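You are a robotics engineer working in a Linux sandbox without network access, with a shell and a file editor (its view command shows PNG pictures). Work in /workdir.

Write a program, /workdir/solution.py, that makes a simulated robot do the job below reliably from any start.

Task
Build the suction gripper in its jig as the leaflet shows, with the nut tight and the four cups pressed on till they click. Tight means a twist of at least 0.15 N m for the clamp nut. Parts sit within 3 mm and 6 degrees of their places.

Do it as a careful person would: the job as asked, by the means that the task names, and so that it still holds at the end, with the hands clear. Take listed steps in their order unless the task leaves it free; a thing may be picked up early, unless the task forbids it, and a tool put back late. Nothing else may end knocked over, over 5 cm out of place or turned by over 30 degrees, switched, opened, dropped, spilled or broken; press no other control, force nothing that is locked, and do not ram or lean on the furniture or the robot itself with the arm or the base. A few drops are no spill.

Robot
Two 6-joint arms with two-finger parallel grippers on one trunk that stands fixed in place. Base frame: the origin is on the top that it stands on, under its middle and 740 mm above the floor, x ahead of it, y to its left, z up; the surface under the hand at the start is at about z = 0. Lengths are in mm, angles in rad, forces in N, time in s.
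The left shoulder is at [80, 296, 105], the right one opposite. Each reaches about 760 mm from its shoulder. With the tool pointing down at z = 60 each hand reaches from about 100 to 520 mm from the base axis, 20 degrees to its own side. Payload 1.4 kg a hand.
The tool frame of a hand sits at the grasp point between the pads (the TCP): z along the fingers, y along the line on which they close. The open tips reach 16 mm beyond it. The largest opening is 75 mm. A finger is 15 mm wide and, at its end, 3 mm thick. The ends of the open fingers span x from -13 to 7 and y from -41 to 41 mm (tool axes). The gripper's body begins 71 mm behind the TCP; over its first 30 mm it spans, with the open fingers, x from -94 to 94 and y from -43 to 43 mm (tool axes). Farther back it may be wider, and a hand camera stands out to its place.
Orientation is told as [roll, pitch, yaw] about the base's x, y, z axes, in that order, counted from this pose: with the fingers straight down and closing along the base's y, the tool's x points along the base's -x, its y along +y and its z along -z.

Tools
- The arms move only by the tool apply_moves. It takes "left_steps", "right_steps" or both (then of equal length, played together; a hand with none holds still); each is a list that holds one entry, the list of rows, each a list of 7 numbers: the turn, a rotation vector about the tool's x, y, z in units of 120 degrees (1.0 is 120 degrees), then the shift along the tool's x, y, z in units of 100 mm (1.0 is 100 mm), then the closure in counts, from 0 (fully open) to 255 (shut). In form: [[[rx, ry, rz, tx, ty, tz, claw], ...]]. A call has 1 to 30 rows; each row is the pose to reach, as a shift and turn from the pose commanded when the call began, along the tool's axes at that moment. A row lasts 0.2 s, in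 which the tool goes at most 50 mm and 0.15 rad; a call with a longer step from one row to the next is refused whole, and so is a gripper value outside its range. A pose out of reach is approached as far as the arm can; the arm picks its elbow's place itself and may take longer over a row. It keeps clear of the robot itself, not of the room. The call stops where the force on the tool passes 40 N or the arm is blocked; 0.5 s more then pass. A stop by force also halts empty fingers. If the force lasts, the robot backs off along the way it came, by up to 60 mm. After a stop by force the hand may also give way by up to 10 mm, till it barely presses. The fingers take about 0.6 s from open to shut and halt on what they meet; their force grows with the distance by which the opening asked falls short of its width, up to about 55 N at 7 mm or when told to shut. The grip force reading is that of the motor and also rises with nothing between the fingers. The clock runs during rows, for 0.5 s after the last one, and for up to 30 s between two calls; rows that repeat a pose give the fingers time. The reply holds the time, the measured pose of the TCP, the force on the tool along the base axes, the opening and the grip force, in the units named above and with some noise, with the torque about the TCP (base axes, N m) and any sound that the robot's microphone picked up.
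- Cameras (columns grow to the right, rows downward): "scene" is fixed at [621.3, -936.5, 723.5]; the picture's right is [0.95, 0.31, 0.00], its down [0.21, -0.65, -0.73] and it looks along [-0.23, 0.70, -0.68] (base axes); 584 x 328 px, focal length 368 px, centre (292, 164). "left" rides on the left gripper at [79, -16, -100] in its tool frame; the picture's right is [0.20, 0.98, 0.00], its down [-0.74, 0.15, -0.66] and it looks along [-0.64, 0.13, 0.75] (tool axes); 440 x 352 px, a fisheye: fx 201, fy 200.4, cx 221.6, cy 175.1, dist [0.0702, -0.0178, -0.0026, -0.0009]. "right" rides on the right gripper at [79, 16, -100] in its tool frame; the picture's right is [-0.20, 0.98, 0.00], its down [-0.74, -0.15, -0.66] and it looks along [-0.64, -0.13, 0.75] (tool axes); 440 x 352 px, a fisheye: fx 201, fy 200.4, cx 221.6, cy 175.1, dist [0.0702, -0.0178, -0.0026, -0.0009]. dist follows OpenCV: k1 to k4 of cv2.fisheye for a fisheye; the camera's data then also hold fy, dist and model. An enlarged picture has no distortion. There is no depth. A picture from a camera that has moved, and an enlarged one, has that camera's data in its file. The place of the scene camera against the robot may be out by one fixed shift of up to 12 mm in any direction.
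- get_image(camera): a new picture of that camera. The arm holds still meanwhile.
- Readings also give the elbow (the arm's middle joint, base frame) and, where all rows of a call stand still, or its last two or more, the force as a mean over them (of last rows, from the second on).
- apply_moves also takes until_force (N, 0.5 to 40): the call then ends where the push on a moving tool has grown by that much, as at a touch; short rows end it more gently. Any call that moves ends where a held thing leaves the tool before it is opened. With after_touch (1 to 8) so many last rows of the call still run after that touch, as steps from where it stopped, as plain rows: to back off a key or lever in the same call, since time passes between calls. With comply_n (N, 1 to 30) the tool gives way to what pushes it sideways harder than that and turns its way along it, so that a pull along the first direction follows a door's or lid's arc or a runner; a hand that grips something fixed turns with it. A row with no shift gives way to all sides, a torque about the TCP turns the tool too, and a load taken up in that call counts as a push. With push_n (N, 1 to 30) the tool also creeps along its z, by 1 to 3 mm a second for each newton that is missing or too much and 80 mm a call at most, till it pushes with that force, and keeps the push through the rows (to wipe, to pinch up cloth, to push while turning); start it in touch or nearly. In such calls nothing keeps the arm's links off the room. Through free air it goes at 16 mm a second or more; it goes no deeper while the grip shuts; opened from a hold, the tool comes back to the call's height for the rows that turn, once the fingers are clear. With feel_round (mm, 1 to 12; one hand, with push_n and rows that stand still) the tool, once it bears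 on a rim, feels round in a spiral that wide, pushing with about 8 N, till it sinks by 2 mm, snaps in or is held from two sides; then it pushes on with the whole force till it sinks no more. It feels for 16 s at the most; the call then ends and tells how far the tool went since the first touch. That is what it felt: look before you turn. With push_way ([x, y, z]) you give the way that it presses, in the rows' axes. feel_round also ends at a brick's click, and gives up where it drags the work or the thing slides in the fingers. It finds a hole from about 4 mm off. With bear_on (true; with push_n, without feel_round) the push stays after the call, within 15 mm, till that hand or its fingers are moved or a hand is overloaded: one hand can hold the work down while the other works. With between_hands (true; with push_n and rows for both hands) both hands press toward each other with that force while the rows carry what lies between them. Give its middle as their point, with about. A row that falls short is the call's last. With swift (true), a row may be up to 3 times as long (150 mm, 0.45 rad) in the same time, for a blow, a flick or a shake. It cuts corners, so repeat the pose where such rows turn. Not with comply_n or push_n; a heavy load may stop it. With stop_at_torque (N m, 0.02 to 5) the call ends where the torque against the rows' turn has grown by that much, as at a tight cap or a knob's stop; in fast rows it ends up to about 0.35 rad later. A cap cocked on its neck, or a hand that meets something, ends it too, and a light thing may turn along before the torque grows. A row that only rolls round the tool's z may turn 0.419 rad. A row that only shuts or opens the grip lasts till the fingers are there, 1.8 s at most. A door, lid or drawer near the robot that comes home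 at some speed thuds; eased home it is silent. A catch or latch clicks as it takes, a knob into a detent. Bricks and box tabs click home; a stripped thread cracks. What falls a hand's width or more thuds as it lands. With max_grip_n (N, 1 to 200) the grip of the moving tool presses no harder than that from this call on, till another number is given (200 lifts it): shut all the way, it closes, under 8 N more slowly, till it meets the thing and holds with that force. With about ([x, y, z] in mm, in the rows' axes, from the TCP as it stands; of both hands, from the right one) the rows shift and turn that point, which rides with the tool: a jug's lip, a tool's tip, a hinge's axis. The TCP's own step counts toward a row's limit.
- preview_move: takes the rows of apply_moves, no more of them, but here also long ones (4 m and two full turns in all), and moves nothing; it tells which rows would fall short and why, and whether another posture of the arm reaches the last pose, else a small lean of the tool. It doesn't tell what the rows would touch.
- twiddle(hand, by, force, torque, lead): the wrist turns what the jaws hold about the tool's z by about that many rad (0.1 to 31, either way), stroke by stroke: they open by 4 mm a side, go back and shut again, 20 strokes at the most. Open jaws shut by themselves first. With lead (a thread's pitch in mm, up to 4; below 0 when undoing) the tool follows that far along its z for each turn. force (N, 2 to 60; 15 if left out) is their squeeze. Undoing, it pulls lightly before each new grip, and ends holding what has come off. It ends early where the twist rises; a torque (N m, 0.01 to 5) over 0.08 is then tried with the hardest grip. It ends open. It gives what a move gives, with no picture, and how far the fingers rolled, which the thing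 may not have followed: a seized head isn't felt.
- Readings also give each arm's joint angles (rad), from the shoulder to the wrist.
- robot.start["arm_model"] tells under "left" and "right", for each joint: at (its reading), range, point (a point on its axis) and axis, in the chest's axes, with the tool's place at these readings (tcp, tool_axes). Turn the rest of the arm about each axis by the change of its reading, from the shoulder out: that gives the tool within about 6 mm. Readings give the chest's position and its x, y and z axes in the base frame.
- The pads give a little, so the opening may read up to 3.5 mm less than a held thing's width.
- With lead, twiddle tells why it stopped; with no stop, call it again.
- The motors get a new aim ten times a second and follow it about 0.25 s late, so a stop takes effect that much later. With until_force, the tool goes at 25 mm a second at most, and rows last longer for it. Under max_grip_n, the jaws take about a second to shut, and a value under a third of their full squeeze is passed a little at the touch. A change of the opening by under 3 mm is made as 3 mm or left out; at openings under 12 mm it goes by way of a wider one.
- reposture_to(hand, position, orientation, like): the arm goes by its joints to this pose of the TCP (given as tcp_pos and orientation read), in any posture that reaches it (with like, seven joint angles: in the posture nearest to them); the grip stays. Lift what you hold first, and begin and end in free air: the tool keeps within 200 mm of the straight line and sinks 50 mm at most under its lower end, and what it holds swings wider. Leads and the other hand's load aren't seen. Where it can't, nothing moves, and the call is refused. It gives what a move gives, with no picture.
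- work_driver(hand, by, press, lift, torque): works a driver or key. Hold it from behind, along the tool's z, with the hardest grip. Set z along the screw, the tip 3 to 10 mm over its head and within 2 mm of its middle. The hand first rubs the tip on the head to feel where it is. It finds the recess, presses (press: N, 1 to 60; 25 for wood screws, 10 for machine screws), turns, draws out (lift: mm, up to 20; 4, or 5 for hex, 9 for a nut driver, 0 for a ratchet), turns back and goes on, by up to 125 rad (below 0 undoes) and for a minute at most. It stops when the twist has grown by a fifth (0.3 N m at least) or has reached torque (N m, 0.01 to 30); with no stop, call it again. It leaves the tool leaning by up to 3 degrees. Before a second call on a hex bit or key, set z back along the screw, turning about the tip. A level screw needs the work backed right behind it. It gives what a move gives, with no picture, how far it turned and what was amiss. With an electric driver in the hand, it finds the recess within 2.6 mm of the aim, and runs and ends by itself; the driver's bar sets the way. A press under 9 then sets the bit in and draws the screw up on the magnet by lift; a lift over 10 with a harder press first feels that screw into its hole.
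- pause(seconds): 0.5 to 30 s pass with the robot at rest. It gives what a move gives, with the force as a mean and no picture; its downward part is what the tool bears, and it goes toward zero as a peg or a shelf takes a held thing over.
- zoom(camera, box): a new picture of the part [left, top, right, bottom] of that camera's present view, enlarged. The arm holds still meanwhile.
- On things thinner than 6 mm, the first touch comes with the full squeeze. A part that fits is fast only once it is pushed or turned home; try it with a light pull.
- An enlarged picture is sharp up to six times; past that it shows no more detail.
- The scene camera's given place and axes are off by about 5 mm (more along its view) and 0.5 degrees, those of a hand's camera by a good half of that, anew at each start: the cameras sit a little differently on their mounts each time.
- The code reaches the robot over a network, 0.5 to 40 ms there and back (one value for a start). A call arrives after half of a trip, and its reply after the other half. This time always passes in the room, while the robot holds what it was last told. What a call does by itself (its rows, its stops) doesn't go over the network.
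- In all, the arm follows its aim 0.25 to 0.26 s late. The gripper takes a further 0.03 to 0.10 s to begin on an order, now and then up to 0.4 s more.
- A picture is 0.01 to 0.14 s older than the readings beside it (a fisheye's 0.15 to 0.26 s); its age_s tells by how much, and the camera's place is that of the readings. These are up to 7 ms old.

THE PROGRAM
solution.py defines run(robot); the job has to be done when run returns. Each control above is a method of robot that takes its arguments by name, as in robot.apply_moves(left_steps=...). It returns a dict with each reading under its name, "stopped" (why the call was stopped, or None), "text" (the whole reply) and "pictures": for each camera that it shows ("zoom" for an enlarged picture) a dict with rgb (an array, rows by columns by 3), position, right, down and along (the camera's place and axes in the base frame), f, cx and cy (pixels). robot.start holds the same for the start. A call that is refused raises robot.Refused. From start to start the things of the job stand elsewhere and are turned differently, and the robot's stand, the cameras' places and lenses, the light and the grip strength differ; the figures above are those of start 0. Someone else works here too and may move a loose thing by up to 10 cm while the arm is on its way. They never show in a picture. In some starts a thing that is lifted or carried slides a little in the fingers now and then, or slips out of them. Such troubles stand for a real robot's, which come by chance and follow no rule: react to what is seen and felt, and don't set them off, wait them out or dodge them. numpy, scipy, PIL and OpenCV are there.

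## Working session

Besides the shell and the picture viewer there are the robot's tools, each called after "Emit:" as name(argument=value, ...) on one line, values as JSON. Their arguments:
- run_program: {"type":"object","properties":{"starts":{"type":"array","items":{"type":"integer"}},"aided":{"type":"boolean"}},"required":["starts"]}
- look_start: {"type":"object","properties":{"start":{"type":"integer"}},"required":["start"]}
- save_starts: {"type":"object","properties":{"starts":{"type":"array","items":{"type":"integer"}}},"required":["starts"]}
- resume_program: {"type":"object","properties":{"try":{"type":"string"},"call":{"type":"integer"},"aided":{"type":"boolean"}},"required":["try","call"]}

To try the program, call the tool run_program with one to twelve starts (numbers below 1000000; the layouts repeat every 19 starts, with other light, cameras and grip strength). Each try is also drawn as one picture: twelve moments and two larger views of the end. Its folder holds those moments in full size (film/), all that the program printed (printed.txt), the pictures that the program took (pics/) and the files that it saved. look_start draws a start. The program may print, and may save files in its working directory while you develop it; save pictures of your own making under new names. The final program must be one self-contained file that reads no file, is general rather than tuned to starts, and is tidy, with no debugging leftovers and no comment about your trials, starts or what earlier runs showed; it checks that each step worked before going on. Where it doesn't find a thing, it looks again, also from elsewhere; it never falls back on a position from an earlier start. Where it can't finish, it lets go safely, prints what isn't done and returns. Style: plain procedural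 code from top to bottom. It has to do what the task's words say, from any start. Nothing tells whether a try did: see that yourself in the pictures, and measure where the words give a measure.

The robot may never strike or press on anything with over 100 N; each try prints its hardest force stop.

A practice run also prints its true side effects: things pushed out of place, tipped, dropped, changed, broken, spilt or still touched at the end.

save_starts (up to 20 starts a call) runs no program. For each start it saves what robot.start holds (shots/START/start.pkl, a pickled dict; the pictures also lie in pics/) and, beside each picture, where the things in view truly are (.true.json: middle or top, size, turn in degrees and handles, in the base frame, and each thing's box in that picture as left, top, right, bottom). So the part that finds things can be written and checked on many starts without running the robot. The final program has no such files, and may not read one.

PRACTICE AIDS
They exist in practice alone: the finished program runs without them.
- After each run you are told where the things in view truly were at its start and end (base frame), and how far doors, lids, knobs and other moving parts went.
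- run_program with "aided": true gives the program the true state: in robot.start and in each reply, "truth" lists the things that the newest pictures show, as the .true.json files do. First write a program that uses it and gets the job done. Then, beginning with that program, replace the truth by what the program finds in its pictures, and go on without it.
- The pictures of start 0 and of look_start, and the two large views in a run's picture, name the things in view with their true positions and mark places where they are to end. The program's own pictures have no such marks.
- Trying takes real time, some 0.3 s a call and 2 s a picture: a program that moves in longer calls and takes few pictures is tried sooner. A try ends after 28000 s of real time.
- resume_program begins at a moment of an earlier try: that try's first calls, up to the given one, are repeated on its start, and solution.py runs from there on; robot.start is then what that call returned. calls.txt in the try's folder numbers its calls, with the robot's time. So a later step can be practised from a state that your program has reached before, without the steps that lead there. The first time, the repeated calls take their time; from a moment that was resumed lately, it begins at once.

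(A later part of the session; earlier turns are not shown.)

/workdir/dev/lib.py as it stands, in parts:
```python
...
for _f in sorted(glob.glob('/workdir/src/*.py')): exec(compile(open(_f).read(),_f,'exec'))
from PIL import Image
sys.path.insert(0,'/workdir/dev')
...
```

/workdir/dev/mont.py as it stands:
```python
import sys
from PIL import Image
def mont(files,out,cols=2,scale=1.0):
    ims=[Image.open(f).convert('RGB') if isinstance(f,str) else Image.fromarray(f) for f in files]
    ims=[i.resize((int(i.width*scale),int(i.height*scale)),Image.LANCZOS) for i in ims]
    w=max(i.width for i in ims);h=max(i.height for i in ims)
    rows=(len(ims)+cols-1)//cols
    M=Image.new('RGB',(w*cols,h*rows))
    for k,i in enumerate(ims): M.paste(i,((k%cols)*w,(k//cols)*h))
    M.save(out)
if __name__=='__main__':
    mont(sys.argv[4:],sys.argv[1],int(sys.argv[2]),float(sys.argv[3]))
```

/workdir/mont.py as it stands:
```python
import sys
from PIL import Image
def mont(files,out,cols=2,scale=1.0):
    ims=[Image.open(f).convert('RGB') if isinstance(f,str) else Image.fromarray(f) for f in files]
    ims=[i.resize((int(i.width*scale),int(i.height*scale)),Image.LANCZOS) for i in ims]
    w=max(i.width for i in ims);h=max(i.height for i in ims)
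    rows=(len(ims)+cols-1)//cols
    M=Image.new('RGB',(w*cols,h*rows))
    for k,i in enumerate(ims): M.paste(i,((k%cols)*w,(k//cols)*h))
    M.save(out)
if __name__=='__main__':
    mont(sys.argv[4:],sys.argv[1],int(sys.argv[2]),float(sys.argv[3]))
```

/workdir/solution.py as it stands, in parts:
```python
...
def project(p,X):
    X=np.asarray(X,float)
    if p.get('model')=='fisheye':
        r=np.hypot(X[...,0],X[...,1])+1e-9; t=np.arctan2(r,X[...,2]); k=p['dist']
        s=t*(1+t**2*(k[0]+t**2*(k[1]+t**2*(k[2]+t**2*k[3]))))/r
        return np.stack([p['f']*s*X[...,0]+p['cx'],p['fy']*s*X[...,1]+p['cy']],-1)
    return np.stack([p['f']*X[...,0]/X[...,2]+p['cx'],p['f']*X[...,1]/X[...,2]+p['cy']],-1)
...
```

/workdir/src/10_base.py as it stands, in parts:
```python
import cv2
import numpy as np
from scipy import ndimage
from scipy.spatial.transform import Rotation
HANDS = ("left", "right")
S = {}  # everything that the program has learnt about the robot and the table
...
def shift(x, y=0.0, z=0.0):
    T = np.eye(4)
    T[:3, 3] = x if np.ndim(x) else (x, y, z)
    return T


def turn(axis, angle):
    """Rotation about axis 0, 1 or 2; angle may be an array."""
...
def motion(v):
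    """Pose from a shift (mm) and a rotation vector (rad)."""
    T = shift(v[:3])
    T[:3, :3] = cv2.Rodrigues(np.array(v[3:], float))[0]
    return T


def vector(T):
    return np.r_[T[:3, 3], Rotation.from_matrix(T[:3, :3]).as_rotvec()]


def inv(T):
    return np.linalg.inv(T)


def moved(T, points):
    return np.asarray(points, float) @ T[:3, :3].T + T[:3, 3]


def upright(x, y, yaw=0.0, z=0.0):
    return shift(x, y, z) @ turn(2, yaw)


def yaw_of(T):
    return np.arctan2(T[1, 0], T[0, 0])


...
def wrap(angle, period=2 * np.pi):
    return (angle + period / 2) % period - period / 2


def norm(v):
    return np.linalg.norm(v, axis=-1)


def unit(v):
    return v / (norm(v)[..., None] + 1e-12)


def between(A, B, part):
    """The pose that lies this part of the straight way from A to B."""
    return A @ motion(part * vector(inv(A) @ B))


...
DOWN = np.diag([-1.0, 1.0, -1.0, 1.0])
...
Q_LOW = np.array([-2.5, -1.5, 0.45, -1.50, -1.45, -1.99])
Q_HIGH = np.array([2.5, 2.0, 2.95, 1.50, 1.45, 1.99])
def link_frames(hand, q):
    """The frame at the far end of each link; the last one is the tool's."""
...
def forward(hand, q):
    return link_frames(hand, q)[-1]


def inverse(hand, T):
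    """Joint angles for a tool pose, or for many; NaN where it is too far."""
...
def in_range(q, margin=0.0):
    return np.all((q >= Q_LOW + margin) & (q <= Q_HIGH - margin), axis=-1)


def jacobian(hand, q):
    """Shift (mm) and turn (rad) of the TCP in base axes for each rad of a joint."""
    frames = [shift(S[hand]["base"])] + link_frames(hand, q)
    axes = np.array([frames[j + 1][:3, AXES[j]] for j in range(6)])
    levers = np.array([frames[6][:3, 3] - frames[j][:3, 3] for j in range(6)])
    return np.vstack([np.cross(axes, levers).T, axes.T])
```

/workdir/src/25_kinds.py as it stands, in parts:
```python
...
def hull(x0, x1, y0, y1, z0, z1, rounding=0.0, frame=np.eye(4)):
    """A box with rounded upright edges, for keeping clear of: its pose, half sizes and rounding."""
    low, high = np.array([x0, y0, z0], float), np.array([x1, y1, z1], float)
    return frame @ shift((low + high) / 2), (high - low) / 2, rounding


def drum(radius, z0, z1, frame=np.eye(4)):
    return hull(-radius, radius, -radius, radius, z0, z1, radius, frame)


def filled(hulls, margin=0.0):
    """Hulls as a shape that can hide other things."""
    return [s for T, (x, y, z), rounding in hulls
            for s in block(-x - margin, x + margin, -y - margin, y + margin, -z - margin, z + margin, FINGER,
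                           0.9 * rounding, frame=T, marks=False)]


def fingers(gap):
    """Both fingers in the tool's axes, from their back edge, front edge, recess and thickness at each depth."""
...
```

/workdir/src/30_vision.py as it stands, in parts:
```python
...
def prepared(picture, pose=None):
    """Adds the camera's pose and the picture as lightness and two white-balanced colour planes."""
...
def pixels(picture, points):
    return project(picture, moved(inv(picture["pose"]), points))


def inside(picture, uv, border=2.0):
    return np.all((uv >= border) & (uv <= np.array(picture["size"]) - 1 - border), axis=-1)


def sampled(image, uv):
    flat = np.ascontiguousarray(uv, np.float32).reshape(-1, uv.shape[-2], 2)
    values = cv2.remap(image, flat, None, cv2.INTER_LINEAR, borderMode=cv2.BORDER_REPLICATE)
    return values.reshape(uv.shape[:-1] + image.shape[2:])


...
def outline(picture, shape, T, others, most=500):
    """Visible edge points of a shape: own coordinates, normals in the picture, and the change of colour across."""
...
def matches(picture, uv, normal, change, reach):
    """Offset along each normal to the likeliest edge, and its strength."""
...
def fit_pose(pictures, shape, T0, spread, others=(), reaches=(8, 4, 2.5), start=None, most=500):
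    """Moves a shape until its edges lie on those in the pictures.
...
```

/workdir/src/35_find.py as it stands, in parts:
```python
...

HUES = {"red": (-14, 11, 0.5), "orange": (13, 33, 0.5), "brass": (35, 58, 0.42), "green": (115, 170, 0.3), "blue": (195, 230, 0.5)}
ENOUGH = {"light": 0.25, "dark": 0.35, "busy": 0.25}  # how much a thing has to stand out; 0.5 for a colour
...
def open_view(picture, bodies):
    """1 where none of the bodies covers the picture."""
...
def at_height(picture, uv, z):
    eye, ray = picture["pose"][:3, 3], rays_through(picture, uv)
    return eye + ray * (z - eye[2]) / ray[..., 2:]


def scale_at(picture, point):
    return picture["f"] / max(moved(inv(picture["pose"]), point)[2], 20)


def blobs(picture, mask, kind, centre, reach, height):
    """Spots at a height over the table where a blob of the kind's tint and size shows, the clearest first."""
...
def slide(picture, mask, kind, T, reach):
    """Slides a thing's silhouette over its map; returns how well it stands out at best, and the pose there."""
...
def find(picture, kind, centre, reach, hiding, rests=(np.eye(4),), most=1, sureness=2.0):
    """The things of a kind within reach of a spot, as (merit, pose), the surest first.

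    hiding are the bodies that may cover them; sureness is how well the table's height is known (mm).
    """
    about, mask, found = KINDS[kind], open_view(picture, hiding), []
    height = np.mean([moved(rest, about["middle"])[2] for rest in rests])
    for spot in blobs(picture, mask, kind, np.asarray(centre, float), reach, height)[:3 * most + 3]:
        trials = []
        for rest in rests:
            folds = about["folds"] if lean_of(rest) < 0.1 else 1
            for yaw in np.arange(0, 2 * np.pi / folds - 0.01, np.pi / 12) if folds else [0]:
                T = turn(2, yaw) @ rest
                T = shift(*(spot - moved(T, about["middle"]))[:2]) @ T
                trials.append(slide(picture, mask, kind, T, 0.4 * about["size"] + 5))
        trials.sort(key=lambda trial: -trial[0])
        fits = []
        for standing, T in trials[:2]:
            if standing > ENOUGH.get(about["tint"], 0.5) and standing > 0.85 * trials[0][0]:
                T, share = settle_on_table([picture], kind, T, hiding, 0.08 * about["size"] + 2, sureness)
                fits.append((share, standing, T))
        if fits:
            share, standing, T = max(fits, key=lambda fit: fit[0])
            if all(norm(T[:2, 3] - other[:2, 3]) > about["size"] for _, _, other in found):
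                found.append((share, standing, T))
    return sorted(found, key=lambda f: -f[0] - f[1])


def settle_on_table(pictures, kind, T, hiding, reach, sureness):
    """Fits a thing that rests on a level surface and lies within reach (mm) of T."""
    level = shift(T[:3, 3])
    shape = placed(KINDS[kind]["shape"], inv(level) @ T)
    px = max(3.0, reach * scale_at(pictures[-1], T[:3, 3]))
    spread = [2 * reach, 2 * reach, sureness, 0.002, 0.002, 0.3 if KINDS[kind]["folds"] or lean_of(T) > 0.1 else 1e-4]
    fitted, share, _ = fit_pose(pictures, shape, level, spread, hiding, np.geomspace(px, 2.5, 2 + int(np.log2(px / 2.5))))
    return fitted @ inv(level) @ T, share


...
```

```bash
cd /workdir; cat > src/40_arm.py <<'E'


# ---------------------------------------------------- where the hands truly are
# The readings are off by a turn in each joint, the play in the gears, and the seats of the arm and the gripper.

PLAY = np.array([2.6, 0.5, 0.8, 1.2, 1.9, 0.8]) / 1000
DOUBT = np.r_[[0.06] * 6, [0.5] * 6, 20, 20, 6, 0.008, 0.008, 0.02, [8] * 3, [0.01] * 3]


def note(reply):
    """Takes in the readings and sounds of a reply."""
    for hand, side in zip(HANDS, (-1, 1)):
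        arm, read = S[hand], np.eye(4)
        read[:3, :3] = Rotation.from_euler("xyz", reply[hand + "_orientation"]).as_matrix()
        read = shift(reply[hand + "_tcp_pos"]) @ read @ DOWN
        q = (np.delete(reply[hand + "_joint angles"], 2) - [0, 0, 0, 0, np.pi / 2, 0]) * [side, 1, 1, 1, side, side]
        rough, weight = forward(hand, q), np.array([20] * 3 + [3000] * 3)
        miss = np.r_[read[:3, 3] - rough[:3, 3], vector(read @ inv(rough))[3:]] * weight
        J = jacobian(hand, q) * weight[:, None]
        q = q + np.linalg.solve(J.T @ J + 1e6 * np.eye(6), J.T @ miss)
        slack = np.clip(arm["slack"] - (q - arm.get("q", q)), -PLAY, PLAY)
        arm.update(q=q, slack=slack, links=q + slack * arm["play"], gap=reply[hand + "_finger_gap"],
                   force=np.array(reply[hand + "_wrist_force"]))
    S["heard"] += " ".join(line for line in reply["text"].splitlines() if not line.startswith((*HANDS, "chest", "t:")))
    S["t"] = reply["t"]  # dev
    return reply


def tool_at(hand, links=None):
    """The true pose of the tool, now or at other angles."""
    arm = S[hand]
    return arm["stand"] @ forward(hand, (arm["links"] if links is None else links) + arm["offsets"]) @ arm["mount"]


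def angles_for(hand, T):
    arm = S[hand]
    return inverse(hand, inv(arm["stand"]) @ T @ inv(arm["mount"])) - arm["offsets"]


def adopt(hand, errors):
    arm = S[hand]
    stand = shift(arm["base"]) @ motion(errors[12:18]) @ shift(-arm["base"])
    arm.update(errors=errors, offsets=errors[:6], play=1 + errors[6:12], stand=stand,
               mount=arm["told lens"] @ motion(errors[18:]) @ inv(arm["lens"]))
    arm["links"] = arm["q"] + arm["slack"] * arm["play"]


def learn_errors(hand):
    """Fits the arm's errors to all its sightings of the jig."""
    arm = S[hand]
    q, slack, seen = map(np.array, zip(*arm["sightings"]))

    def misses(errors):
        adopt(hand, errors)
        off = inv(seen[:, 0]) @ tool_at(hand, q + slack * arm["play"]) @ arm["lens"] @ seen[:, 1]
        turns = Rotation.from_matrix(off[:, :3, :3]).as_rotvec()
        return np.r_[off[:, :3, 3].ravel() / 0.4, turns.ravel() / 0.002, errors / DOUBT]

    adopt(hand, least_squares(misses, arm["errors"], x_scale=DOUBT, loss="soft_l1", f_scale=2, max_nfev=25).x)
    log(hand, "errors", arm["errors"][:6] * 1000, arm["play"], arm["errors"][12:] * ([1] * 3 + [1000] * 3 + [1] * 3 + [1000] * 3), "rms", misses(arm["errors"])[:-24].std())  # dev


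# ------------------------------------------------------------ keeping clear

def true_frames(hand, links):
    arm = S[hand]
    frames = [arm["stand"] @ F for F in link_frames(hand, links + arm["offsets"])]
    return frames[:5] + [frames[5] @ arm["mount"]]


def arm_hulls(hand, links=None):
    F = true_frames(hand, S[hand]["links"] if links is None else links)
    foot = S[hand]["stand"] @ shift(*S[hand]["base"][:2])
    return [drum(48, 0, 150, foot), hull(-40, 40, -105, 105, 0, 4, frame=foot), drum(42, -264, 45, F[1]),
            hull(-40, 105, -42, 42, -285, -165, frame=F[2]), drum(38, -245, 40, F[2]), drum(50, -74, 45, F[3]),
            drum(40, -200, -100, F[5] @ shift(-44)), hull(-94, 10, -70, 70, -101, -42, frame=F[5]),
            hull(-45, 7, -55, 55, -42, 16, frame=F[5]), hull(0, 95, -30, 30, -135, -85, frame=F[5])]


def gripper_balls(hand, gap):
    """The gripper as balls (x, y, z, radius) in the tool's axes; those of the fingers are mere points."""
    cuts, balls = np.array(FINGER_CUTS[::-1]), []
    for z in (16, 13.5, 8, 1, -6, -13, -22, -32, -42):
        back, front, recess, thick = (np.interp(z, cuts[:, 0], cuts[:, k]) for k in range(1, 5))
        balls += [(x, side * (gap / 2 + y), z, 0) for x in np.linspace(back, front, 2 + int((front - back) / 14))
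                  for y in (recess, thick) for side in (1, -1)]
    for x in np.linspace(-83, -1, 5):
        balls += [(x, y, -55, 14) for y in np.linspace(-1, 1, 5) * (gap / 2 + 19)]
        balls += [(x, y, -82, 20) for y in (-27, 0, 27)]
    camera = S[hand]["lens"][:3, 3]
    balls += [(*(camera + (camera - [-10, 0, -135]) * -k / 5), 13) for k in range(1, 5)]
    return np.array(balls + [(*(camera + [4, 0, -5]), 18), (-44, 0, -125, 40), (-44, 0, -175, 46)])


def load_balls(kind, grip):
    """A held part as balls in the tool's axes."""
    balls = []
    for T, half, rounding in KINDS[kind]["hulls"]:
        radius = min(half)
        lines = [np.linspace(radius - h, h - radius, 1 + int(np.ceil(2 * (h - radius) / max(radius, 8)))) for h in half]
        balls += [(*centre, radius) for centre in moved(grip @ T, np.stack(np.meshgrid(*lines), -1).reshape(-1, 3))]
    return np.array(balls)


def obstacles(hand, but=()):
    """The hulls of all that a hand has to keep clear of."""
    things = [thing for thing in S["things"] if thing["state"] != "held" and not any(thing is b for b in but)]
    hulls = [(thing["pose"] @ T, half, rounding) for thing in things for T, half, rounding in KINDS[thing["kind"]]["hulls"]]
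    return hulls + arm_hulls(HANDS[1 - HANDS.index(hand)]) + arm_hulls(hand)[:1]


def distances(points, one_hull):
    T, half, rounding = one_hull
    d = np.abs((points - T[:3, 3]) @ T[:3, :3]) - half + [rounding, rounding, 0]
    flat = np.hypot(np.maximum(d[..., 0], 0), np.maximum(d[..., 1], 0)) + np.minimum(np.maximum(d[..., 0], d[..., 1]), 0) - rounding
    return np.hypot(np.maximum(flat, 0), np.maximum(d[..., 2], 0)) + np.minimum(np.maximum(flat, d[..., 2]), 0)


def clearance(tools, balls, hulls, most=30.0):
    """For each tool pose, how far its balls stay from the hulls (up to most), and from the table."""
    points = balls[:, :3] @ tools[:, :3, :3].transpose(0, 2, 1) + tools[:, None, :3, 3]
    middle = np.array([-10, 0, -70])
    middles, extent = tools[:, :3, :3] @ middle + tools[:, :3, 3], (norm(balls[:, :3] - middle) + balls[:, 3]).max()
    lowest, room = (points[..., 2] - balls[:, 3]).min(1), np.full(len(tools), most)
    for one in hulls:
        top = one[0][2, 3] + np.abs(one[0][2, :3]) @ one[1]
        near = np.flatnonzero((distances(middles, one) < extent + room) & (lowest < top + room))
        room[near] = np.minimum(room[near], (distances(points[near], one) - balls[:, 3]).min(1, initial=most))
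    return room, lowest


def balls_now(hand, gap=None):
    arm = S[hand]
    balls = gripper_balls(hand, max(arm["gap"], gap or 0))
    return np.vstack([balls, load_balls(arm["load"]["kind"], arm["grip"])]) if arm["load"] else balls


def spaced(hand, corners, mm, rad):
    """Joint angles along straight legs between corners, with steps of the tool no longer than given."""
    path = [corners[0]]
    for a, b in zip(corners, corners[1:]):
        T = forward(hand, np.linspace(a, b, 5))
        cosine = (np.einsum("nij,nij->n", T[1:, :3, :3], T[:-1, :3, :3]) - 1) / 2
        steps = 4 * max(norm(np.diff(T[:, :3, 3], axis=0)).max() / mm, np.arccos(np.clip(cosine, -1, 1)).max() / rad)
        path += list(np.linspace(a, b, 1 + max(1, int(np.ceil(steps))))[1:])
    return np.array(path)


def way_to(hand, goal, gap=None):
    """Corners of a way through the joints' angles that rises over the small things and keeps clear of the rest."""
    start, balls, hulls = S[hand]["links"], balls_now(hand, gap), obstacles(hand)

    def spare(corners):
        path = spaced(hand, corners, 12, 0.08)
        tools = tool_at(hand, path)
        room, lowest = clearance(tools, balls, hulls)
        gone = np.r_[0, np.cumsum(norm(np.diff(tools[:, :3, 3], axis=0)))]
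        aside = [norm(tools[:, :2, 3] - tools[end, :2, 3]) for end in (0, -1)]
        wanted = np.minimum.reduce([room[0] - 2 + 0.1 * gone, room[-1] - 2 + 0.1 * (gone[-1] - gone), np.full(len(path), 22)])
        height = np.minimum.reduce([lowest[0] - 4 + 0.5 * aside[0], lowest[-1] - 4 + 0.5 * aside[1], np.full(len(path), 92)])
        return min((room - wanted).min(), (lowest - height).min())

    def lifted(q, lift, fold):
        return np.clip(q + np.array([0, -lift - fold, fold, 0, 0, 0]), Q_LOW, Q_HIGH)

    ways = [[start, goal]]
    for lift, fold in itertools.product((0.08, 0.16, 0.3, 0.5), (0, 0.3, 0.7)):
        a, b = lifted(start, lift, fold), lifted(goal, lift, fold)
        ways += [[start, a, goal], [start, b, goal], [start, a, b, goal]]
    ways.sort(key=lambda way: np.abs(np.diff(way, axis=0) * [1, 1.5, 1.2, 0.6, 0.5, 0.5]).max(1).sum() + 0.05 * len(way))
    for _ in range(150):
        lift, fold = S["dice"].uniform(0.05, 0.5, 2), S["dice"].uniform(-0.2, 0.8, 2)
        middle = np.clip((start + goal) / 2 + S["dice"].normal([0, -0.6, 0.2, 0, 0, 0], [0.4, 0.3, 0.4, 0.3, 0.3, 0.6]), Q_LOW, Q_HIGH)
        ways.append([start, lifted(start, lift[0], fold[0]), middle, lifted(goal, lift[1], fold[1]), goal])
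    return next((way for way in ways if spare(np.array(way)) >= 0), None)


# ------------------------------------------------------------------- moving

LAG = np.array([6, 18, 16, 18, 14, 12]) / 1000  # how far friction holds a joint behind its order
LEVERS = np.array([330, 320, 260, 240, 170, 90])


def claw_for(gap):
    return int(np.clip(round(255 * (1 - gap / 75)), 0, 255))


def reset_aim(hand):
    """Orders the arm to where it is, so that its commanded pose is known again."""
    arm = S[hand]
    T = forward(hand, arm["q"])
    angles = Rotation.from_matrix((T @ DOWN)[:3, :3]).as_euler("xyz")
    arm["aim"] = arm["q"]
    note(S["robot"].reposture_to(hand=hand, position=T[:3, 3].tolist(), orientation=angles.tolist()))


def send(hand, orders, gap=None, **options):
    """Plays joint orders as rows; gap is the opening asked. Returns False where a call was cut short."""
    arm = S[hand]
    if gap is not None:
        arm["claw"] = claw_for(gap)
    orders = spaced(hand, [arm["aim"], *np.clip(orders, Q_LOW - 0.03, Q_HIGH + 0.03)], 46, 0.14)[1:]
    for rows in np.array_split(orders, -(-len(orders) // 30)):
        steps = [vector(step) for step in inv(forward(hand, arm["aim"])) @ forward(hand, rows)]
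        steps = [[*(v[3:] / np.radians(120)), *(v[:3] / 100), arm["claw"]] for v in steps]
        before = len(S["heard"])
        reply = note(S["robot"].apply_moves(**{hand + "_steps": [steps]}, **options))
        arm["aim"] = rows[-1]
        if S["heard"][before:]: log("heard", S["heard"][before:], reply["stopped"])  # dev
        if reply["stopped"] or re.search("short|out of reach", S["heard"][before:]):
            reset_aim(hand)
            return False
    return True


def follow(hand, path, gap=None):
    """Moves along a path of link angles, leading each joint by its friction, and comes to rest at the end."""
    arm = S[hand]
    lead = np.tanh(np.diff(path, axis=0) * max(len(path) - 1, 1) / 0.004)
    orders = path[1:] + lead * (LAG + PLAY * arm["play"])
    return send(hand, [*orders, orders[-1], orders[-1] - lead[-1] * LAG], gap)


def travel(hand, goal, gap=None):
    """Goes to link angles by a clear way. Returns whether it got there."""
    way = way_to(hand, goal, gap)
    if way is None: log("no way", hand, S[hand]["links"], goal)  # dev
    return way is not None and follow(hand, spaced(hand, way, 38, 0.115), gap)


def glide(hand, T, gap=None, step=15.0):
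    """Goes to a tool pose in a straight line, as nearly as the joints allow."""
    now = tool_at(hand)
    way = vector(inv(now) @ T)
    count = int(np.ceil(max(norm(way[:3]) / step, norm(way[3:]) / 0.08, 1)))
    path = angles_for(hand, np.array([between(now, T, k / count) for k in range(1, count + 1)]))
    path = np.clip(path[~np.isnan(path).any(1)], Q_LOW - 0.02, Q_HIGH + 0.02)
    return len(path) > 0 and follow(hand, np.vstack([S[hand]["links"], path]), gap)


def miss_of(hand, T, point):
    """How far a point of the tool is from its place at T, with a turn counted over 60 mm."""
    now = tool_at(hand)
    return max(norm((moved(now, point) - moved(T, point)) * [1, 1, 0.6]), 60 * norm(vector(inv(now) @ T)[3:]))


def settle(hand, T, tolerance=0.7, point=(0, 0, 0), rounds=7):
    """Nudges the sticking joints with short pulses until the tool is at T."""
    arm, goal, push = S[hand], angles_for(hand, T), LAG.copy()
    trace = []  # dev
    for _ in range(rounds):
        trace.append(round(miss_of(hand, T, point), 1))  # dev
        if np.isnan(goal).any() or miss_of(hand, T, point) < tolerance:
            break
        short = goal - arm["links"]
        way = np.sign(short) * (np.abs(short) * LEVERS > 0.35 * tolerance)
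        order = np.where(way, goal + way * PLAY * arm["play"], arm["q"])
        send(hand, [order + way * push] * 3 + [order])
        push = np.clip(push + np.clip(0.7 * way * (goal - arm["links"]), -0.004, 0.003), 0.4 * LAG, 1.8 * LAG)
    log("   settle", trace, round(miss_of(hand, T, point), 1), (goal - arm["links"]) * 1000)  # dev
    return miss_of(hand, T, point) < 2.5 * tolerance


def above(hand, T, height):
    """A tool pose this much over T; where the joints forbid that, it is tipped outward or drawn back a little."""
    outward = turn(2, np.arctan2(*(T[:2, 3] - S[hand]["base"][:2])[::-1]))
    for tip, back in ((0, 0), (0.1, 0), (0, 10), (0.2, 0), (0, 25), (0.3, 0), (0, 45), (0.45, 0)):
        P = shift(T[:3, 3] + [0, 0, height] - back * outward[:3, 0])
        P[:3, :3] = (outward @ turn(1, -tip) @ inv(outward) @ T)[:3, :3]
        if in_range(angles_for(hand, P)):
            break
    return P
E
sed -i 's/^import cv2$/import itertools\nimport re\n\nimport cv2/; s/^from scipy import ndimage$/from scipy import ndimage\nfrom scipy.optimize import least_squares/' src/10_base.py
cat > src/50_survey.py <<'E'


# ------------------------------------------------------------------ looking

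STOCK = {"hub": 1, "stem": 4, "long arm": 1, "short arm": 1, "ejector": 1, "nut": 1, "spring": 4, "cup": 4}
TABLE_MIDDLE, TABLE_REACH = np.array([350.0, 0.0]), 760


def things(kind=None, state=None):
    return [t for t in S["things"] if kind in (None, t["kind"]) and state in (None, t["state"])]


def add_thing(kind, pose, state="loose"):
    S["things"].append(dict(kind=kind, pose=pose, state=state))
    log("add", kind, vector(pose)[:3], np.degrees(yaw_of(pose)))  # dev
    return S["things"][-1]


def on_table(T):
    """The same pose, level and with the table at its proper height."""
    return upright(T[0, 3], T[1, 3], yaw_of(T))


def nearest_twin(kind, T, like):
    """Of the poses in which a thing looks the same as at T, the one nearest to another."""
    spin, folds = yaw_of(inv(T) @ like), KINDS[kind]["folds"]
    return T @ turn(2, spin - wrap(spin, 2 * np.pi / folds) if folds else spin)


def bodies(camera, but=(), margin=None):
    """All that a camera may see, as (shape, pose); with a margin, as hulls that are so much too big."""
    found = []
    for thing in S["things"]:
        about = KINDS[thing["kind"]]
        if thing["state"] != "held" and not any(thing is b for b in but):
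            found.append((about["shape"] if margin is None else filled(about["hulls"], margin), thing["pose"]))
    for hand in HANDS:
        arm = S[hand]
        found.append((fingers(arm["gap"]), tool_at(hand)) if hand == camera else (filled(arm_hulls(hand), 8), np.eye(4)))
        if arm["load"] and not any(arm["load"] is b for b in but):
            found.append((KINDS[arm["load"]["kind"]]["shape"], tool_at(hand) @ arm["grip"]))
    return found


def peek(hand, points, margin=10.0):
    """An enlarged picture from a hand's camera that takes in the points and so many mm round them."""
    arm = S[hand]
    pose, lens = tool_at(hand) @ arm["lens"], arm["fisheye"]
    local = moved(inv(pose), np.reshape(points, (-1, 3)))
    uv, extra = project(lens, local), (margin * lens["f"] / norm(local))[:, None]
    limit = np.array(lens["size"])
    low, high = np.clip((uv - extra).min(0), 0, limit), np.clip((uv + extra).max(0), 0, limit)
    side = np.clip((high - low).max(), 60, 300)
    corner = np.clip((low + high - side) / 2, 0, limit - side)
    reply = note(S["robot"].zoom(camera=hand, box=[int(v) for v in (*corner, *(corner + side))]))
    picture = prepared(reply["pictures"]["zoom"], tool_at(hand) @ arm["lens"])
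    S["count"] += 1  # dev
    return picture


def corners_of(kind, T):
    signs = np.array(list(itertools.product((-1, 1), repeat=3)))
    return np.vstack([moved(T @ frame, signs * half) for frame, half, _ in KINDS[kind]["hulls"]])


def scene_picture():
    """The scene camera's view of the table at four times its size, pieced together."""
    whole = prepared(note(S["robot"].get_image(camera="scene"))["pictures"]["scene"])
    width, height = np.array(whole["size"]) // 4
    rgb = cv2.resize(whole["rgb"][:4 * height, :4 * width].astype(np.float32), None, fx=4, fy=4)
    spots = pixels(whole, table_spots(40))
    for i, j in np.unique((spots[inside(whole, spots, 0)] // [width, height]).astype(int).clip(0, 3), axis=0):
        box = [int(v) for v in (i * width, j * height, (i + 1) * width, (j + 1) * height)]
        tile = cv2.resize(S["robot"].zoom(camera="scene", box=box)["pictures"]["zoom"]["rgb"], (4 * width, 4 * height))
        area = rgb[4 * box[1]:4 * box[3], 4 * box[0]:4 * box[2]]
        area[:] = tile * (area.mean((0, 1)) / tile.mean((0, 1)))
    picture = prepared(dict(whole, rgb=rgb, f=4 * whole["f"], cx=4 * whole["cx"], cy=4 * whole["cy"]))
    return dict(picture, pose=S["scene error"] @ picture["told"])


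def table_spots(step):
    """Spots on the table that a hand can reach."""
    spots = np.stack(np.meshgrid(np.arange(-60, 800, step), np.arange(-720, 721, step), 0.0), -1).reshape(-1, 3)
    reach = np.array([norm(spots[:, :2] - S[hand]["base"][:2]) for hand in HANDS]).min(0)
    return spots[(reach > 110) & (reach < 740)]


def parked(hand, swing):
    return np.array([swing * np.sign(S[hand]["base"][1]), -0.25, 1.85, 1.4, 0, 0])


def park_swings(hand):
    """The swings at which an arm can wait, those that hide least from the scene camera first."""
    whole, spots = S["scene"], table_spots(25)
    weight, swings = np.exp(-(norm(spots[:, :2] - [330, 0]) / 350) ** 2), np.array([0.9, 1.2, 1.5, 1.9, 2.3])
    seen = [weight @ sampled(open_view(whole, [(filled(arm_hulls(hand, parked(hand, swing))), np.eye(4))]), pixels(whole, spots))
            for swing in swings]
    return swings[np.argsort(-np.array(seen) / weight.sum() + 0.02 * np.abs(swings - 1.5))]


def draw_back(hand, swing):
    """Folds an arm and swings it aside; nothing on the table has to be known for that."""
    folded = parked(hand, swing)
    return follow(hand, spaced(hand, [S[hand]["links"], np.r_[S[hand]["links"][0], folded[1:]], folded], 38, 0.115), 75)


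def find_jig_and_leaflet():
    """Finds both in the scene camera's view, and levels that camera by the jig. Returns the picture."""
    for choice in range(4):
        for hand in HANDS:
            draw_back(hand, park_swings(hand)[choice])
        picture = scene_picture()
        if not things("jig"):
            found = find(picture, "jig", TABLE_MIDDLE, 450, bodies("scene", margin=8), sureness=12)
            log("jig", [f[:2] for f in found])  # dev
            if found and found[0][0] > 0.6:
                seen = fit_pose([picture], KINDS["jig"]["shape"], found[0][2], [5, 5, 8, 0.006, 0.006, 0.02], bodies("scene"))[0]
                jig = on_table(shift(0.5 * (at_height(picture, pixels(picture, seen[:3, 3]), 0) - seen[:3, 3])) @ seen)
                S["scene error"] = jig @ inv(seen)
                picture["pose"] = S["scene error"] @ picture["told"]
                S["jig"] = add_thing("jig", jig, "fixed")
        if things("jig") and not things("leaflet"):
            find_leaflet(picture)
        if things("leaflet"):
            break
    return picture


def find_leaflet(picture):
    hiding = bodies("scene", margin=8)
    mask, shape, fits = open_view(picture, hiding), KINDS["leaflet"]["shape"], []
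    for spot in blobs(picture, mask, "leaflet", TABLE_MIDDLE, TABLE_REACH, KINDS["leaflet"]["middle"][2])[:2]:
        facing = np.arctan2(spot[1], spot[0]) - np.pi / 2
        trials = [slide(picture, mask, "leaflet", upright(spot[0], spot[1], facing + yaw) @ shift(0, 26), 120)
                  for yaw in np.arange(-1.2, 1.21, 0.12)]
        for standing, T in sorted(trials, key=lambda trial: -trial[0])[:5]:
            for nudge in (-20, 0, 20):
                P, share = settle_on_table([picture], "leaflet", T @ shift(0, nudge), hiding, 25, 2)
                fits.append((share + slide(picture, mask, "leaflet", P, 0)[0], P))
    merit, T = max(fits, key=lambda fit: fit[0], default=(0, None))
    log("leaflet", merit, np.round(sorted([f[0] for f in fits])[::-1], 2))  # dev
    if merit > 0.65:
        add_thing("leaflet", on_table(T), "fixed")


def find_tray(picture, hiding):
    mask = open_view(picture, hiding)
    for spot in blobs(picture, mask, "tray", TABLE_MIDDLE, TABLE_REACH, KINDS["tray"]["middle"][2])[:1]:
        standing, T = slide(picture, mask, "tray", upright(*spot[:2]), 30)
        if standing > 0.5:
            add_thing("tray", on_table(T), "fixed")


def sight_jig(hand, reach):
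    """Measures the jig with a hand's camera for the fit of the arm's errors."""
    arm, jig = S[hand], S["jig"]
    picture = peek(hand, np.vstack([corners_of("jig", jig["pose"]), moved(tool_at(hand), [[0, 40, 0], [0, -40, 0]])]), reach)
    hiding, T = bodies(hand, but=[jig]), jig["pose"]
    if reach > 15:
        found = find(picture, "jig", T[:2, 3], 3 * reach, hiding, sureness=15)
        T = nearest_twin("jig", found[0][2], T) if found else T
    px = max(10 * scale_at(picture, T[:3, 3]), 6)
    T, share, count = fit_pose([picture], KINDS["jig"]["shape"], T, [20, 20, 20, 0.1, 0.1, 0.1], hiding, np.geomspace(px, 2.5, 5))
    log("sight jig", hand, round(share, 2), count, round(picture["f"]), vector(inv(jig["pose"]) @ T) * [1, 1, 1, 1000, 1000, 1000])  # dev
    show("jig", picture, [(KINDS["jig"]["shape"], T)], hiding)  # dev
    if share > 0.6 and count > 60:
        arm["sightings"].append((arm["q"], arm["slack"], [jig["pose"], inv(picture["pose"]) @ T]))
        learn_errors(hand)
        return dict(picture, pose=jig["pose"] @ inv(T) @ picture["pose"])


def jig_views(hand, count):
    """Arm angles, as unlike as may be, from which the hand's camera has a good view of the jig."""
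    jig, arm = S["jig"]["pose"], S[hand]
    bearing = np.arctan2(*(jig[:2, 3] - arm["base"][:2])[::-1])
    angles = S["dice"].uniform([-0.7, -0.5, 0.7, 0, -0.6, -1.5], [0.7, 1.2, 2.2, 1.45, 0.6, 1.5], (30000, 6)) + [bearing, 0, 0, 0, 0, 0]
    tools = tool_at(hand, angles)
    marks = moved(jig, [[x, y, 23] for x in (-120, 0, 120) for y in (-82, 0, 82)])
    sight = (marks - (tools @ arm["lens"])[:, None, :3, 3])
    local = sight @ tools[:, :3, :3]
    ahead, aside = np.arctan2(-local[..., 0], local[..., 2]), np.arctan2(np.abs(local[..., 1]), norm(local[..., ::2]))
    shown = ((ahead > 0) & (ahead < 0.6) & (aside < 0.6)).mean(1)
    far = max(300, norm(jig[:2, 3] - arm["base"][:2]) - 170)
    good = (shown > 0.6) & (norm(sight[:, 4]) < far) & (unit(sight[:, 4])[:, 2] < -0.55) & (tools[:, 2, 2] < -0.65)
    room, lowest = clearance(tools[good], gripper_balls(hand, 75), obstacles(hand), 60)
    angles, shown = angles[good][(room > 55) & (lowest > 110)], shown[good][(room > 55) & (lowest > 110)]
    log("views", len(angles))  # dev
    views = [angles[np.argmax(shown - 0.1 * norm(angles[:, 4:]))]] if len(angles) else []
    while 0 < len(views) < count:
        views.append(angles[np.argmax(norm((angles[:, None] - views) * [2, 1.5, 1.5, 1.5, 1.5, 0.7]).min(1))])
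    return views


def calibrate(hand, count):
    """Learns an arm's errors from views of the jig, and the seat of its camera from the fingers in those views."""
    arm, views, pictures = S[hand], jig_views(hand, count), []
    while views:
        view = views.pop(np.argmin(norm(np.array(views) - arm["links"])) if pictures else 0)
        if travel(hand, view, 75):
            picture = sight_jig(hand, 40 if len(pictures) < 2 else 15)
            pictures += [picture] if picture else []
    if len(pictures) < 3:
        return []
    own = [dict(picture, pose=arm["told lens"]) for picture in pictures]
    T, share, _ = fit_pose(own, fingers(75), np.eye(4), [3, 3, 3, 0.004, 0.004, 0.004], reaches=(14, 8, 4, 2.5), most=150)
    log("lens", hand, share, vector(T) * [1, 1, 1, 1000, 1000, 1000])  # dev
    show("lens", own[0], [(fingers(75), T)], [])  # dev
    arm["lens"] = inv(T) @ arm["told lens"]
    adopt(hand, arm["errors"])
    return pictures


def label_side(pictures):
    """Turns the jig's axes, if need be, so that its label lies toward -x."""
    patch = np.stack(np.meshgrid(np.arange(-118, -30, 1.0), np.arange(-80, -50, 1.0), 23.0), -1)[:, :, 0]
    for picture in pictures[:3]:  # dev
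        for spin in (0, np.pi):  # dev
            cv2.imwrite(f"label{S['count']}_{spin:.0f}.png", sampled(picture["rgb"], pixels(picture, moved(S["jig"]["pose"] @ turn(2, spin), patch))))  # dev
        S["count"] += 1  # dev


def missing():
    return [kind for kind, count in STOCK.items() if len(things(kind)) < count]


def take_stock(camera, picture, centre, reach):
    """Adds the missing parts that a picture shows."""
    if not things("tray"):
        find_tray(picture, bodies(camera, margin=4))
    for kind in sorted(missing(), key=lambda kind: KINDS[kind]["tint"] not in HUES):
        lacking = STOCK[kind] - len(things(kind))
        found = find(picture, kind, centre, reach, bodies(camera, margin=2), most=lacking, sureness=3)
        log("stock", camera, kind, [(round(float(a), 2), round(float(b), 2), *T[:2, 3].round().astype(int).tolist()) for a, b, T in found])  # dev
        for share, _, T in found:
            if share > 0.6 and len(things(kind)) < STOCK[kind] and is_free(kind, T):
                add_thing(kind, on_table(T))


def is_free(kind, T):
    """Whether a thing could stand there, beside all else that is known."""
    centre = moved(T, KINDS[kind]["middle"])[None]
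    return all(distances(centre, one)[0] > 5 for one in obstacles("left"))


def lookouts(hand):
    """Arm angles from which a hand's camera overlooks a patch of the table, each with the middle of that patch."""
    base, found = S[hand]["base"], []
    for swing, reach in itertools.product(np.arange(-2.0, 2.01, 0.25), (210, 330, 450)):
        T = upright(base[0], base[1], swing) @ shift(reach, 0, 170) @ turn(1, -0.25 - 0.3 * (reach > 400)) @ DOWN
        q, camera = angles_for(hand, T), T @ S[hand]["lens"]
        ray = T[:3, :3] @ [-0.25, 0, 1]
        if in_range(q):
            found.append((q, T, camera[:3, 3] - ray * camera[2, 3] / ray[2]))
    room, _ = clearance(np.array([T for _, T, _ in found]), gripper_balls(hand, 75), obstacles(hand), 50)
    return [(hand, q, middle) for (q, _, middle), free in zip(found, room) if free > 40]


def search():
    """Looks over the table with the hands' cameras, from one place after another, until no part is missing."""
    spots = table_spots(25)
    worth = np.exp(-(norm(spots[:, :2] - [300, 0]) / 330) ** 2)
    for thing in things(state="fixed"):
        for T, half, rounding in KINDS[thing["kind"]]["hulls"]:
            worth[distances(spots + [0, 0, 10], (thing["pose"] @ T, half, rounding)) < 10] = 0
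    for _ in range(24):
        if not missing():
            break
        choices = [view for hand in HANDS for view in lookouts(hand)]
        hand, q, middle = max(choices, key=lambda view: worth[norm(spots - view[2]) < 130].sum() * (1.3 if view[0] == S["working"] else 1))
        worth[norm(spots - middle) < 130] *= 0.15
        if make_room(hand) and travel(hand, q, 75):
            picture = peek(hand, middle, 150)
            log("search", hand, middle, missing())  # dev
            take_stock(hand, picture, middle[:2], 220)
    return not missing()


def make_room(hand):
    """Parks the other arm before this one sets to work."""
    other = HANDS[1 - HANDS.index(hand)]
    goal = parked(other, park_swings(other)[0])
    S["working"] = hand
    return norm(S[other]["links"] - goal) < 0.2 or travel(other, goal)


def begin(robot):
    S.update(robot=robot, things=[], heard="", working=None, dice=np.random.default_rng(0),
             scene=prepared(robot.start["pictures"]["scene"]))
    S["scene error"] = np.eye(4)
    S["count"] = 0  # dev
    for hand in HANDS:
        shoulder = robot.start["arm_model"][hand]["point"]
        base = np.array([*shoulder[0][:2], robot.start["chest position"][2]])
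        S[hand] = dict(base=base, slack=np.zeros(6), play=np.ones(6), claw=0, load=None, sightings=[],
                       fisheye=prepared(robot.start["pictures"][hand]))
    note(robot.start)
    for hand in HANDS:
        arm = S[hand]
        arm["lens"] = arm["told lens"] = inv(forward(hand, arm["q"])) @ arm["fisheye"]["told"]
        adopt(hand, np.zeros(len(DOUBT)))
    for hand in HANDS:
        reset_aim(hand)
    add_thing("mast", np.eye(4), "fixed")


def survey():
    """Finds all things and learns both arms' errors. Returns what stands in the way of the job, if anything."""
    picture = find_jig_and_leaflet()
    if not things("leaflet"):
        return "the jig or the leaflet was not found"
    take_stock("scene", picture, TABLE_MIDDLE, TABLE_REACH)
    S["main"] = min(HANDS, key=lambda hand: norm(S["jig"]["pose"][:2, 3] - S[hand]["base"][:2]))
    for hand in sorted(HANDS, key=lambda hand: hand == S["main"]):
        make_room(hand)
        pictures = calibrate(hand, 9 if hand == S["main"] else 7)
        if not pictures:
            return "the %s arm could not be measured against the jig" % hand
    label_side(pictures)
    search()
E
cat > dev/debug.py <<'E'


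np.set_printoptions(precision=2, suppress=True, linewidth=250)
import time, pickle
T0 = time.time()
def log(*a):
    with open("log.txt", "a") as f:
        print("%4.0f %4.0f #%d" % (time.time() - T0, S.get("t", 0), S.get("calls", 0)), *a, file=f)
def show(name, p, drawn, others=()):
    im = (255 * (np.clip(p["rgb"], 0, 255) / 255.) ** 0.65).astype(np.uint8)
    for i, (sh, T) in enumerate(drawn):
        pts, n, ch = outline(p, sh, T, list(others) + [b for j, b in enumerate(drawn) if j != i], 400)
        if not len(pts): continue
        uv = pixels(p, moved(T, pts)); off, st = matches(p, uv, n, ch, 2.5)
        for u, o, s in zip(uv, off, st):
            cv2.circle(im, tuple((u * 16).round().astype(int)), 13, (0, 255, 0) if abs(o) < 1.2 and s > 1.8 else (255, 0, 255), -1, cv2.LINE_AA, 4)
    cv2.putText(im, "#%d %s" % (S.get("calls", 0), name), (4, 14), 0, .5, (255, 255, 0))
    cv2.imwrite("v%04d_%s.jpg" % (S.get("calls", 0), name.replace(" ", "_")), im[..., ::-1])
def checkpoint(name):
    pickle.dump({k: v for k, v in S.items() if k != "robot"}, open("state_%04d.pkl" % S.get("calls", 0), "wb"))
    log("checkpoint", name)
class Counted:
    def __init__(self, robot): self.robot = robot; self.start = robot.start; self.Refused = robot.Refused
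    def __getattr__(self, name):
        def call(**k):
            r = getattr(self.robot, name)(**k)
            S["calls"] = S.get("calls", 0) + 1
            return r
        return call
E
cat > build.py <<'E'
import glob,sys,re
mode=sys.argv[1] if len(sys.argv)>1 else 'dev'
text=''.join(open(f).read() for f in sorted(glob.glob('/workdir/src/*.py')))
if mode=='final':
    text=''.join(l for l in text.splitlines(True) if not l.rstrip().endswith('# dev'))
else:
    text+=open('/workdir/dev/debug.py').read()
    for f in sys.argv[2:]: text+='\n\n'+open(f).read()
compile(text,'solution.py','exec')
open('/workdir/solution.py','w').write(text)
print(len(text.splitlines()),'lines')
E
cat > dev/t_survey.py <<'E'
def run(robot):
    begin(Counted(robot))
    print(survey(), missing())
    checkpoint('survey')
E
sed -i 's/"green": (115, 170, 0.3)/"green": (61, 170, 0.3)/' src/35_find.py
python3 - <<'E'
s=open('/workdir/src/35_find.py').read()
s=s.replace("spread = [2 * reach, 2 * reach, sureness, 0.002, 0.002,","spread = [2 * reach, 2 * reach, sureness, sureness / 800, sureness / 800,")
s=s.replace("    return sorted(found, key=lambda f: -f[0] - f[1])","    return sorted(found, key=lambda f: -f[0])")
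open('/workdir/src/35_find.py','w').write(s)
s=open('/workdir/dev/lib.py').read()
s=s.replace("from PIL import Image","def log(*a): print(*a)\ndef show(*a): pass\nfrom PIL import Image")
open('/workdir/dev/lib.py','w').write(s)
E
python3 build.py dev dev/t_survey.py
```

```text
1205 lines
```

Emit:
run_program(starts=[7])

```text
start 7: the program crashed; ended at 11 s after 5 calls; force stops 0; side effects: none; picture: runs/013_start7/film.png
truly, at the start (base frame, mm): square hub middle [265.0, 3.0, 35.0], turned -138.0 degrees; long arm middle [347.0, 30.0, 8.0], turned -44.0 degrees; short arm middle [583.0, -200.0, 11.0], turned -114.0 degrees; vacuum ejector middle [470.0, -363.0, 11.0], turned -35.0 degrees; cup stem middle [183.0, -180.0, 36.0], turned -143.0 degrees; coil spring middle [199.0, 152.0, 12.0], turned -23.0 degrees; cup stem middle [351.0, 83.0, 36.0], turned -66.0 degrees; cup stem middle [213.0, 73.0, 36.0], turned 90.0 degrees; coil spring middle [72.0, 132.0, 12.0], turned 66.0 degrees; cup stem middle [83.0, 20.0, 36.0], turned 157.0 degrees; clamp nut middle [501.0, -444.0, 9.0], turned 53.0 degrees; suction cup middle [415.0, -405.0, 16.0], turned 143.0 degrees; suction cup middle [610.0, -370.0, 16.0], turned 116.0 degrees; suction cup middle [461.0, -89.0, 16.0], turned -165.0 degrees; suction cup middle [553.0, -286.0, 16.0], turned -46.0 degrees; assembly jig middle [364.0, -202.0, 12.0], turned -45.0 degrees
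truly, at the end (base frame, mm): square hub middle [265.0, 3.0, 35.0], turned -138.0 degrees; long arm middle [347.0, 30.0, 8.0], turned -44.0 degrees; short arm middle [583.0, -200.0, 11.0], turned -114.0 degrees; vacuum ejector middle [470.0, -363.0, 11.0], turned -35.0 degrees; cup stem middle [183.0, -180.0, 36.0], turned -143.0 degrees; coil spring middle [199.0, 152.0, 12.0], turned -23.0 degrees; cup stem middle [351.0, 83.0, 36.0], turned -66.0 degrees; cup stem middle [213.0, 73.0, 36.0], turned 90.0 degrees; coil spring middle [72.0, 132.0, 12.0], turned 66.0 degrees; cup stem middle [83.0, 20.0, 36.0], turned 157.0 degrees; clamp nut middle [501.0, -444.0, 9.0], turned 53.0 degrees; suction cup middle [415.0, -405.0, 16.0], turned 143.0 degrees; suction cup middle [610.0, -370.0, 16.0], turned 116.0 degrees; suction cup middle [461.0, -89.0, 16.0], turned -165.0 degrees; suction cup middle [553.0, -286.0, 16.0], turned -46.0 degrees; assembly jig middle [364.0, -202.0, 12.0], turned -45.0 degrees
Traceback (most recent call last):
  File "solution.py", line 1204, in run
    print(survey(), missing())
          ~~~~~~^^
  File "solution.py", line 1159, in survey
    picture = find_jig_and_leaflet()
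  File "solution.py", line 963, in find_jig_and_leaflet
    picture = scene_picture()
  File "solution.py", line 919, in scene_picture
    whole = prepared(note(S["robot"].get_image(camera="scene"))["pictures"]["scene"])
                     ~~~~^^^^^^^^^^^^^^^^^^^^^^^^^^^^^^^^^^^^^^
  File "solution.py", line 593, in note
    read[:3, :3] = Rotation.from_euler("xyz", reply[hand + "_orientation"]).as_matrix()
                                              ~~~~~^^^^^^^^^^^^^^^^^^^^^^^
KeyError: 'left_orientation'
```

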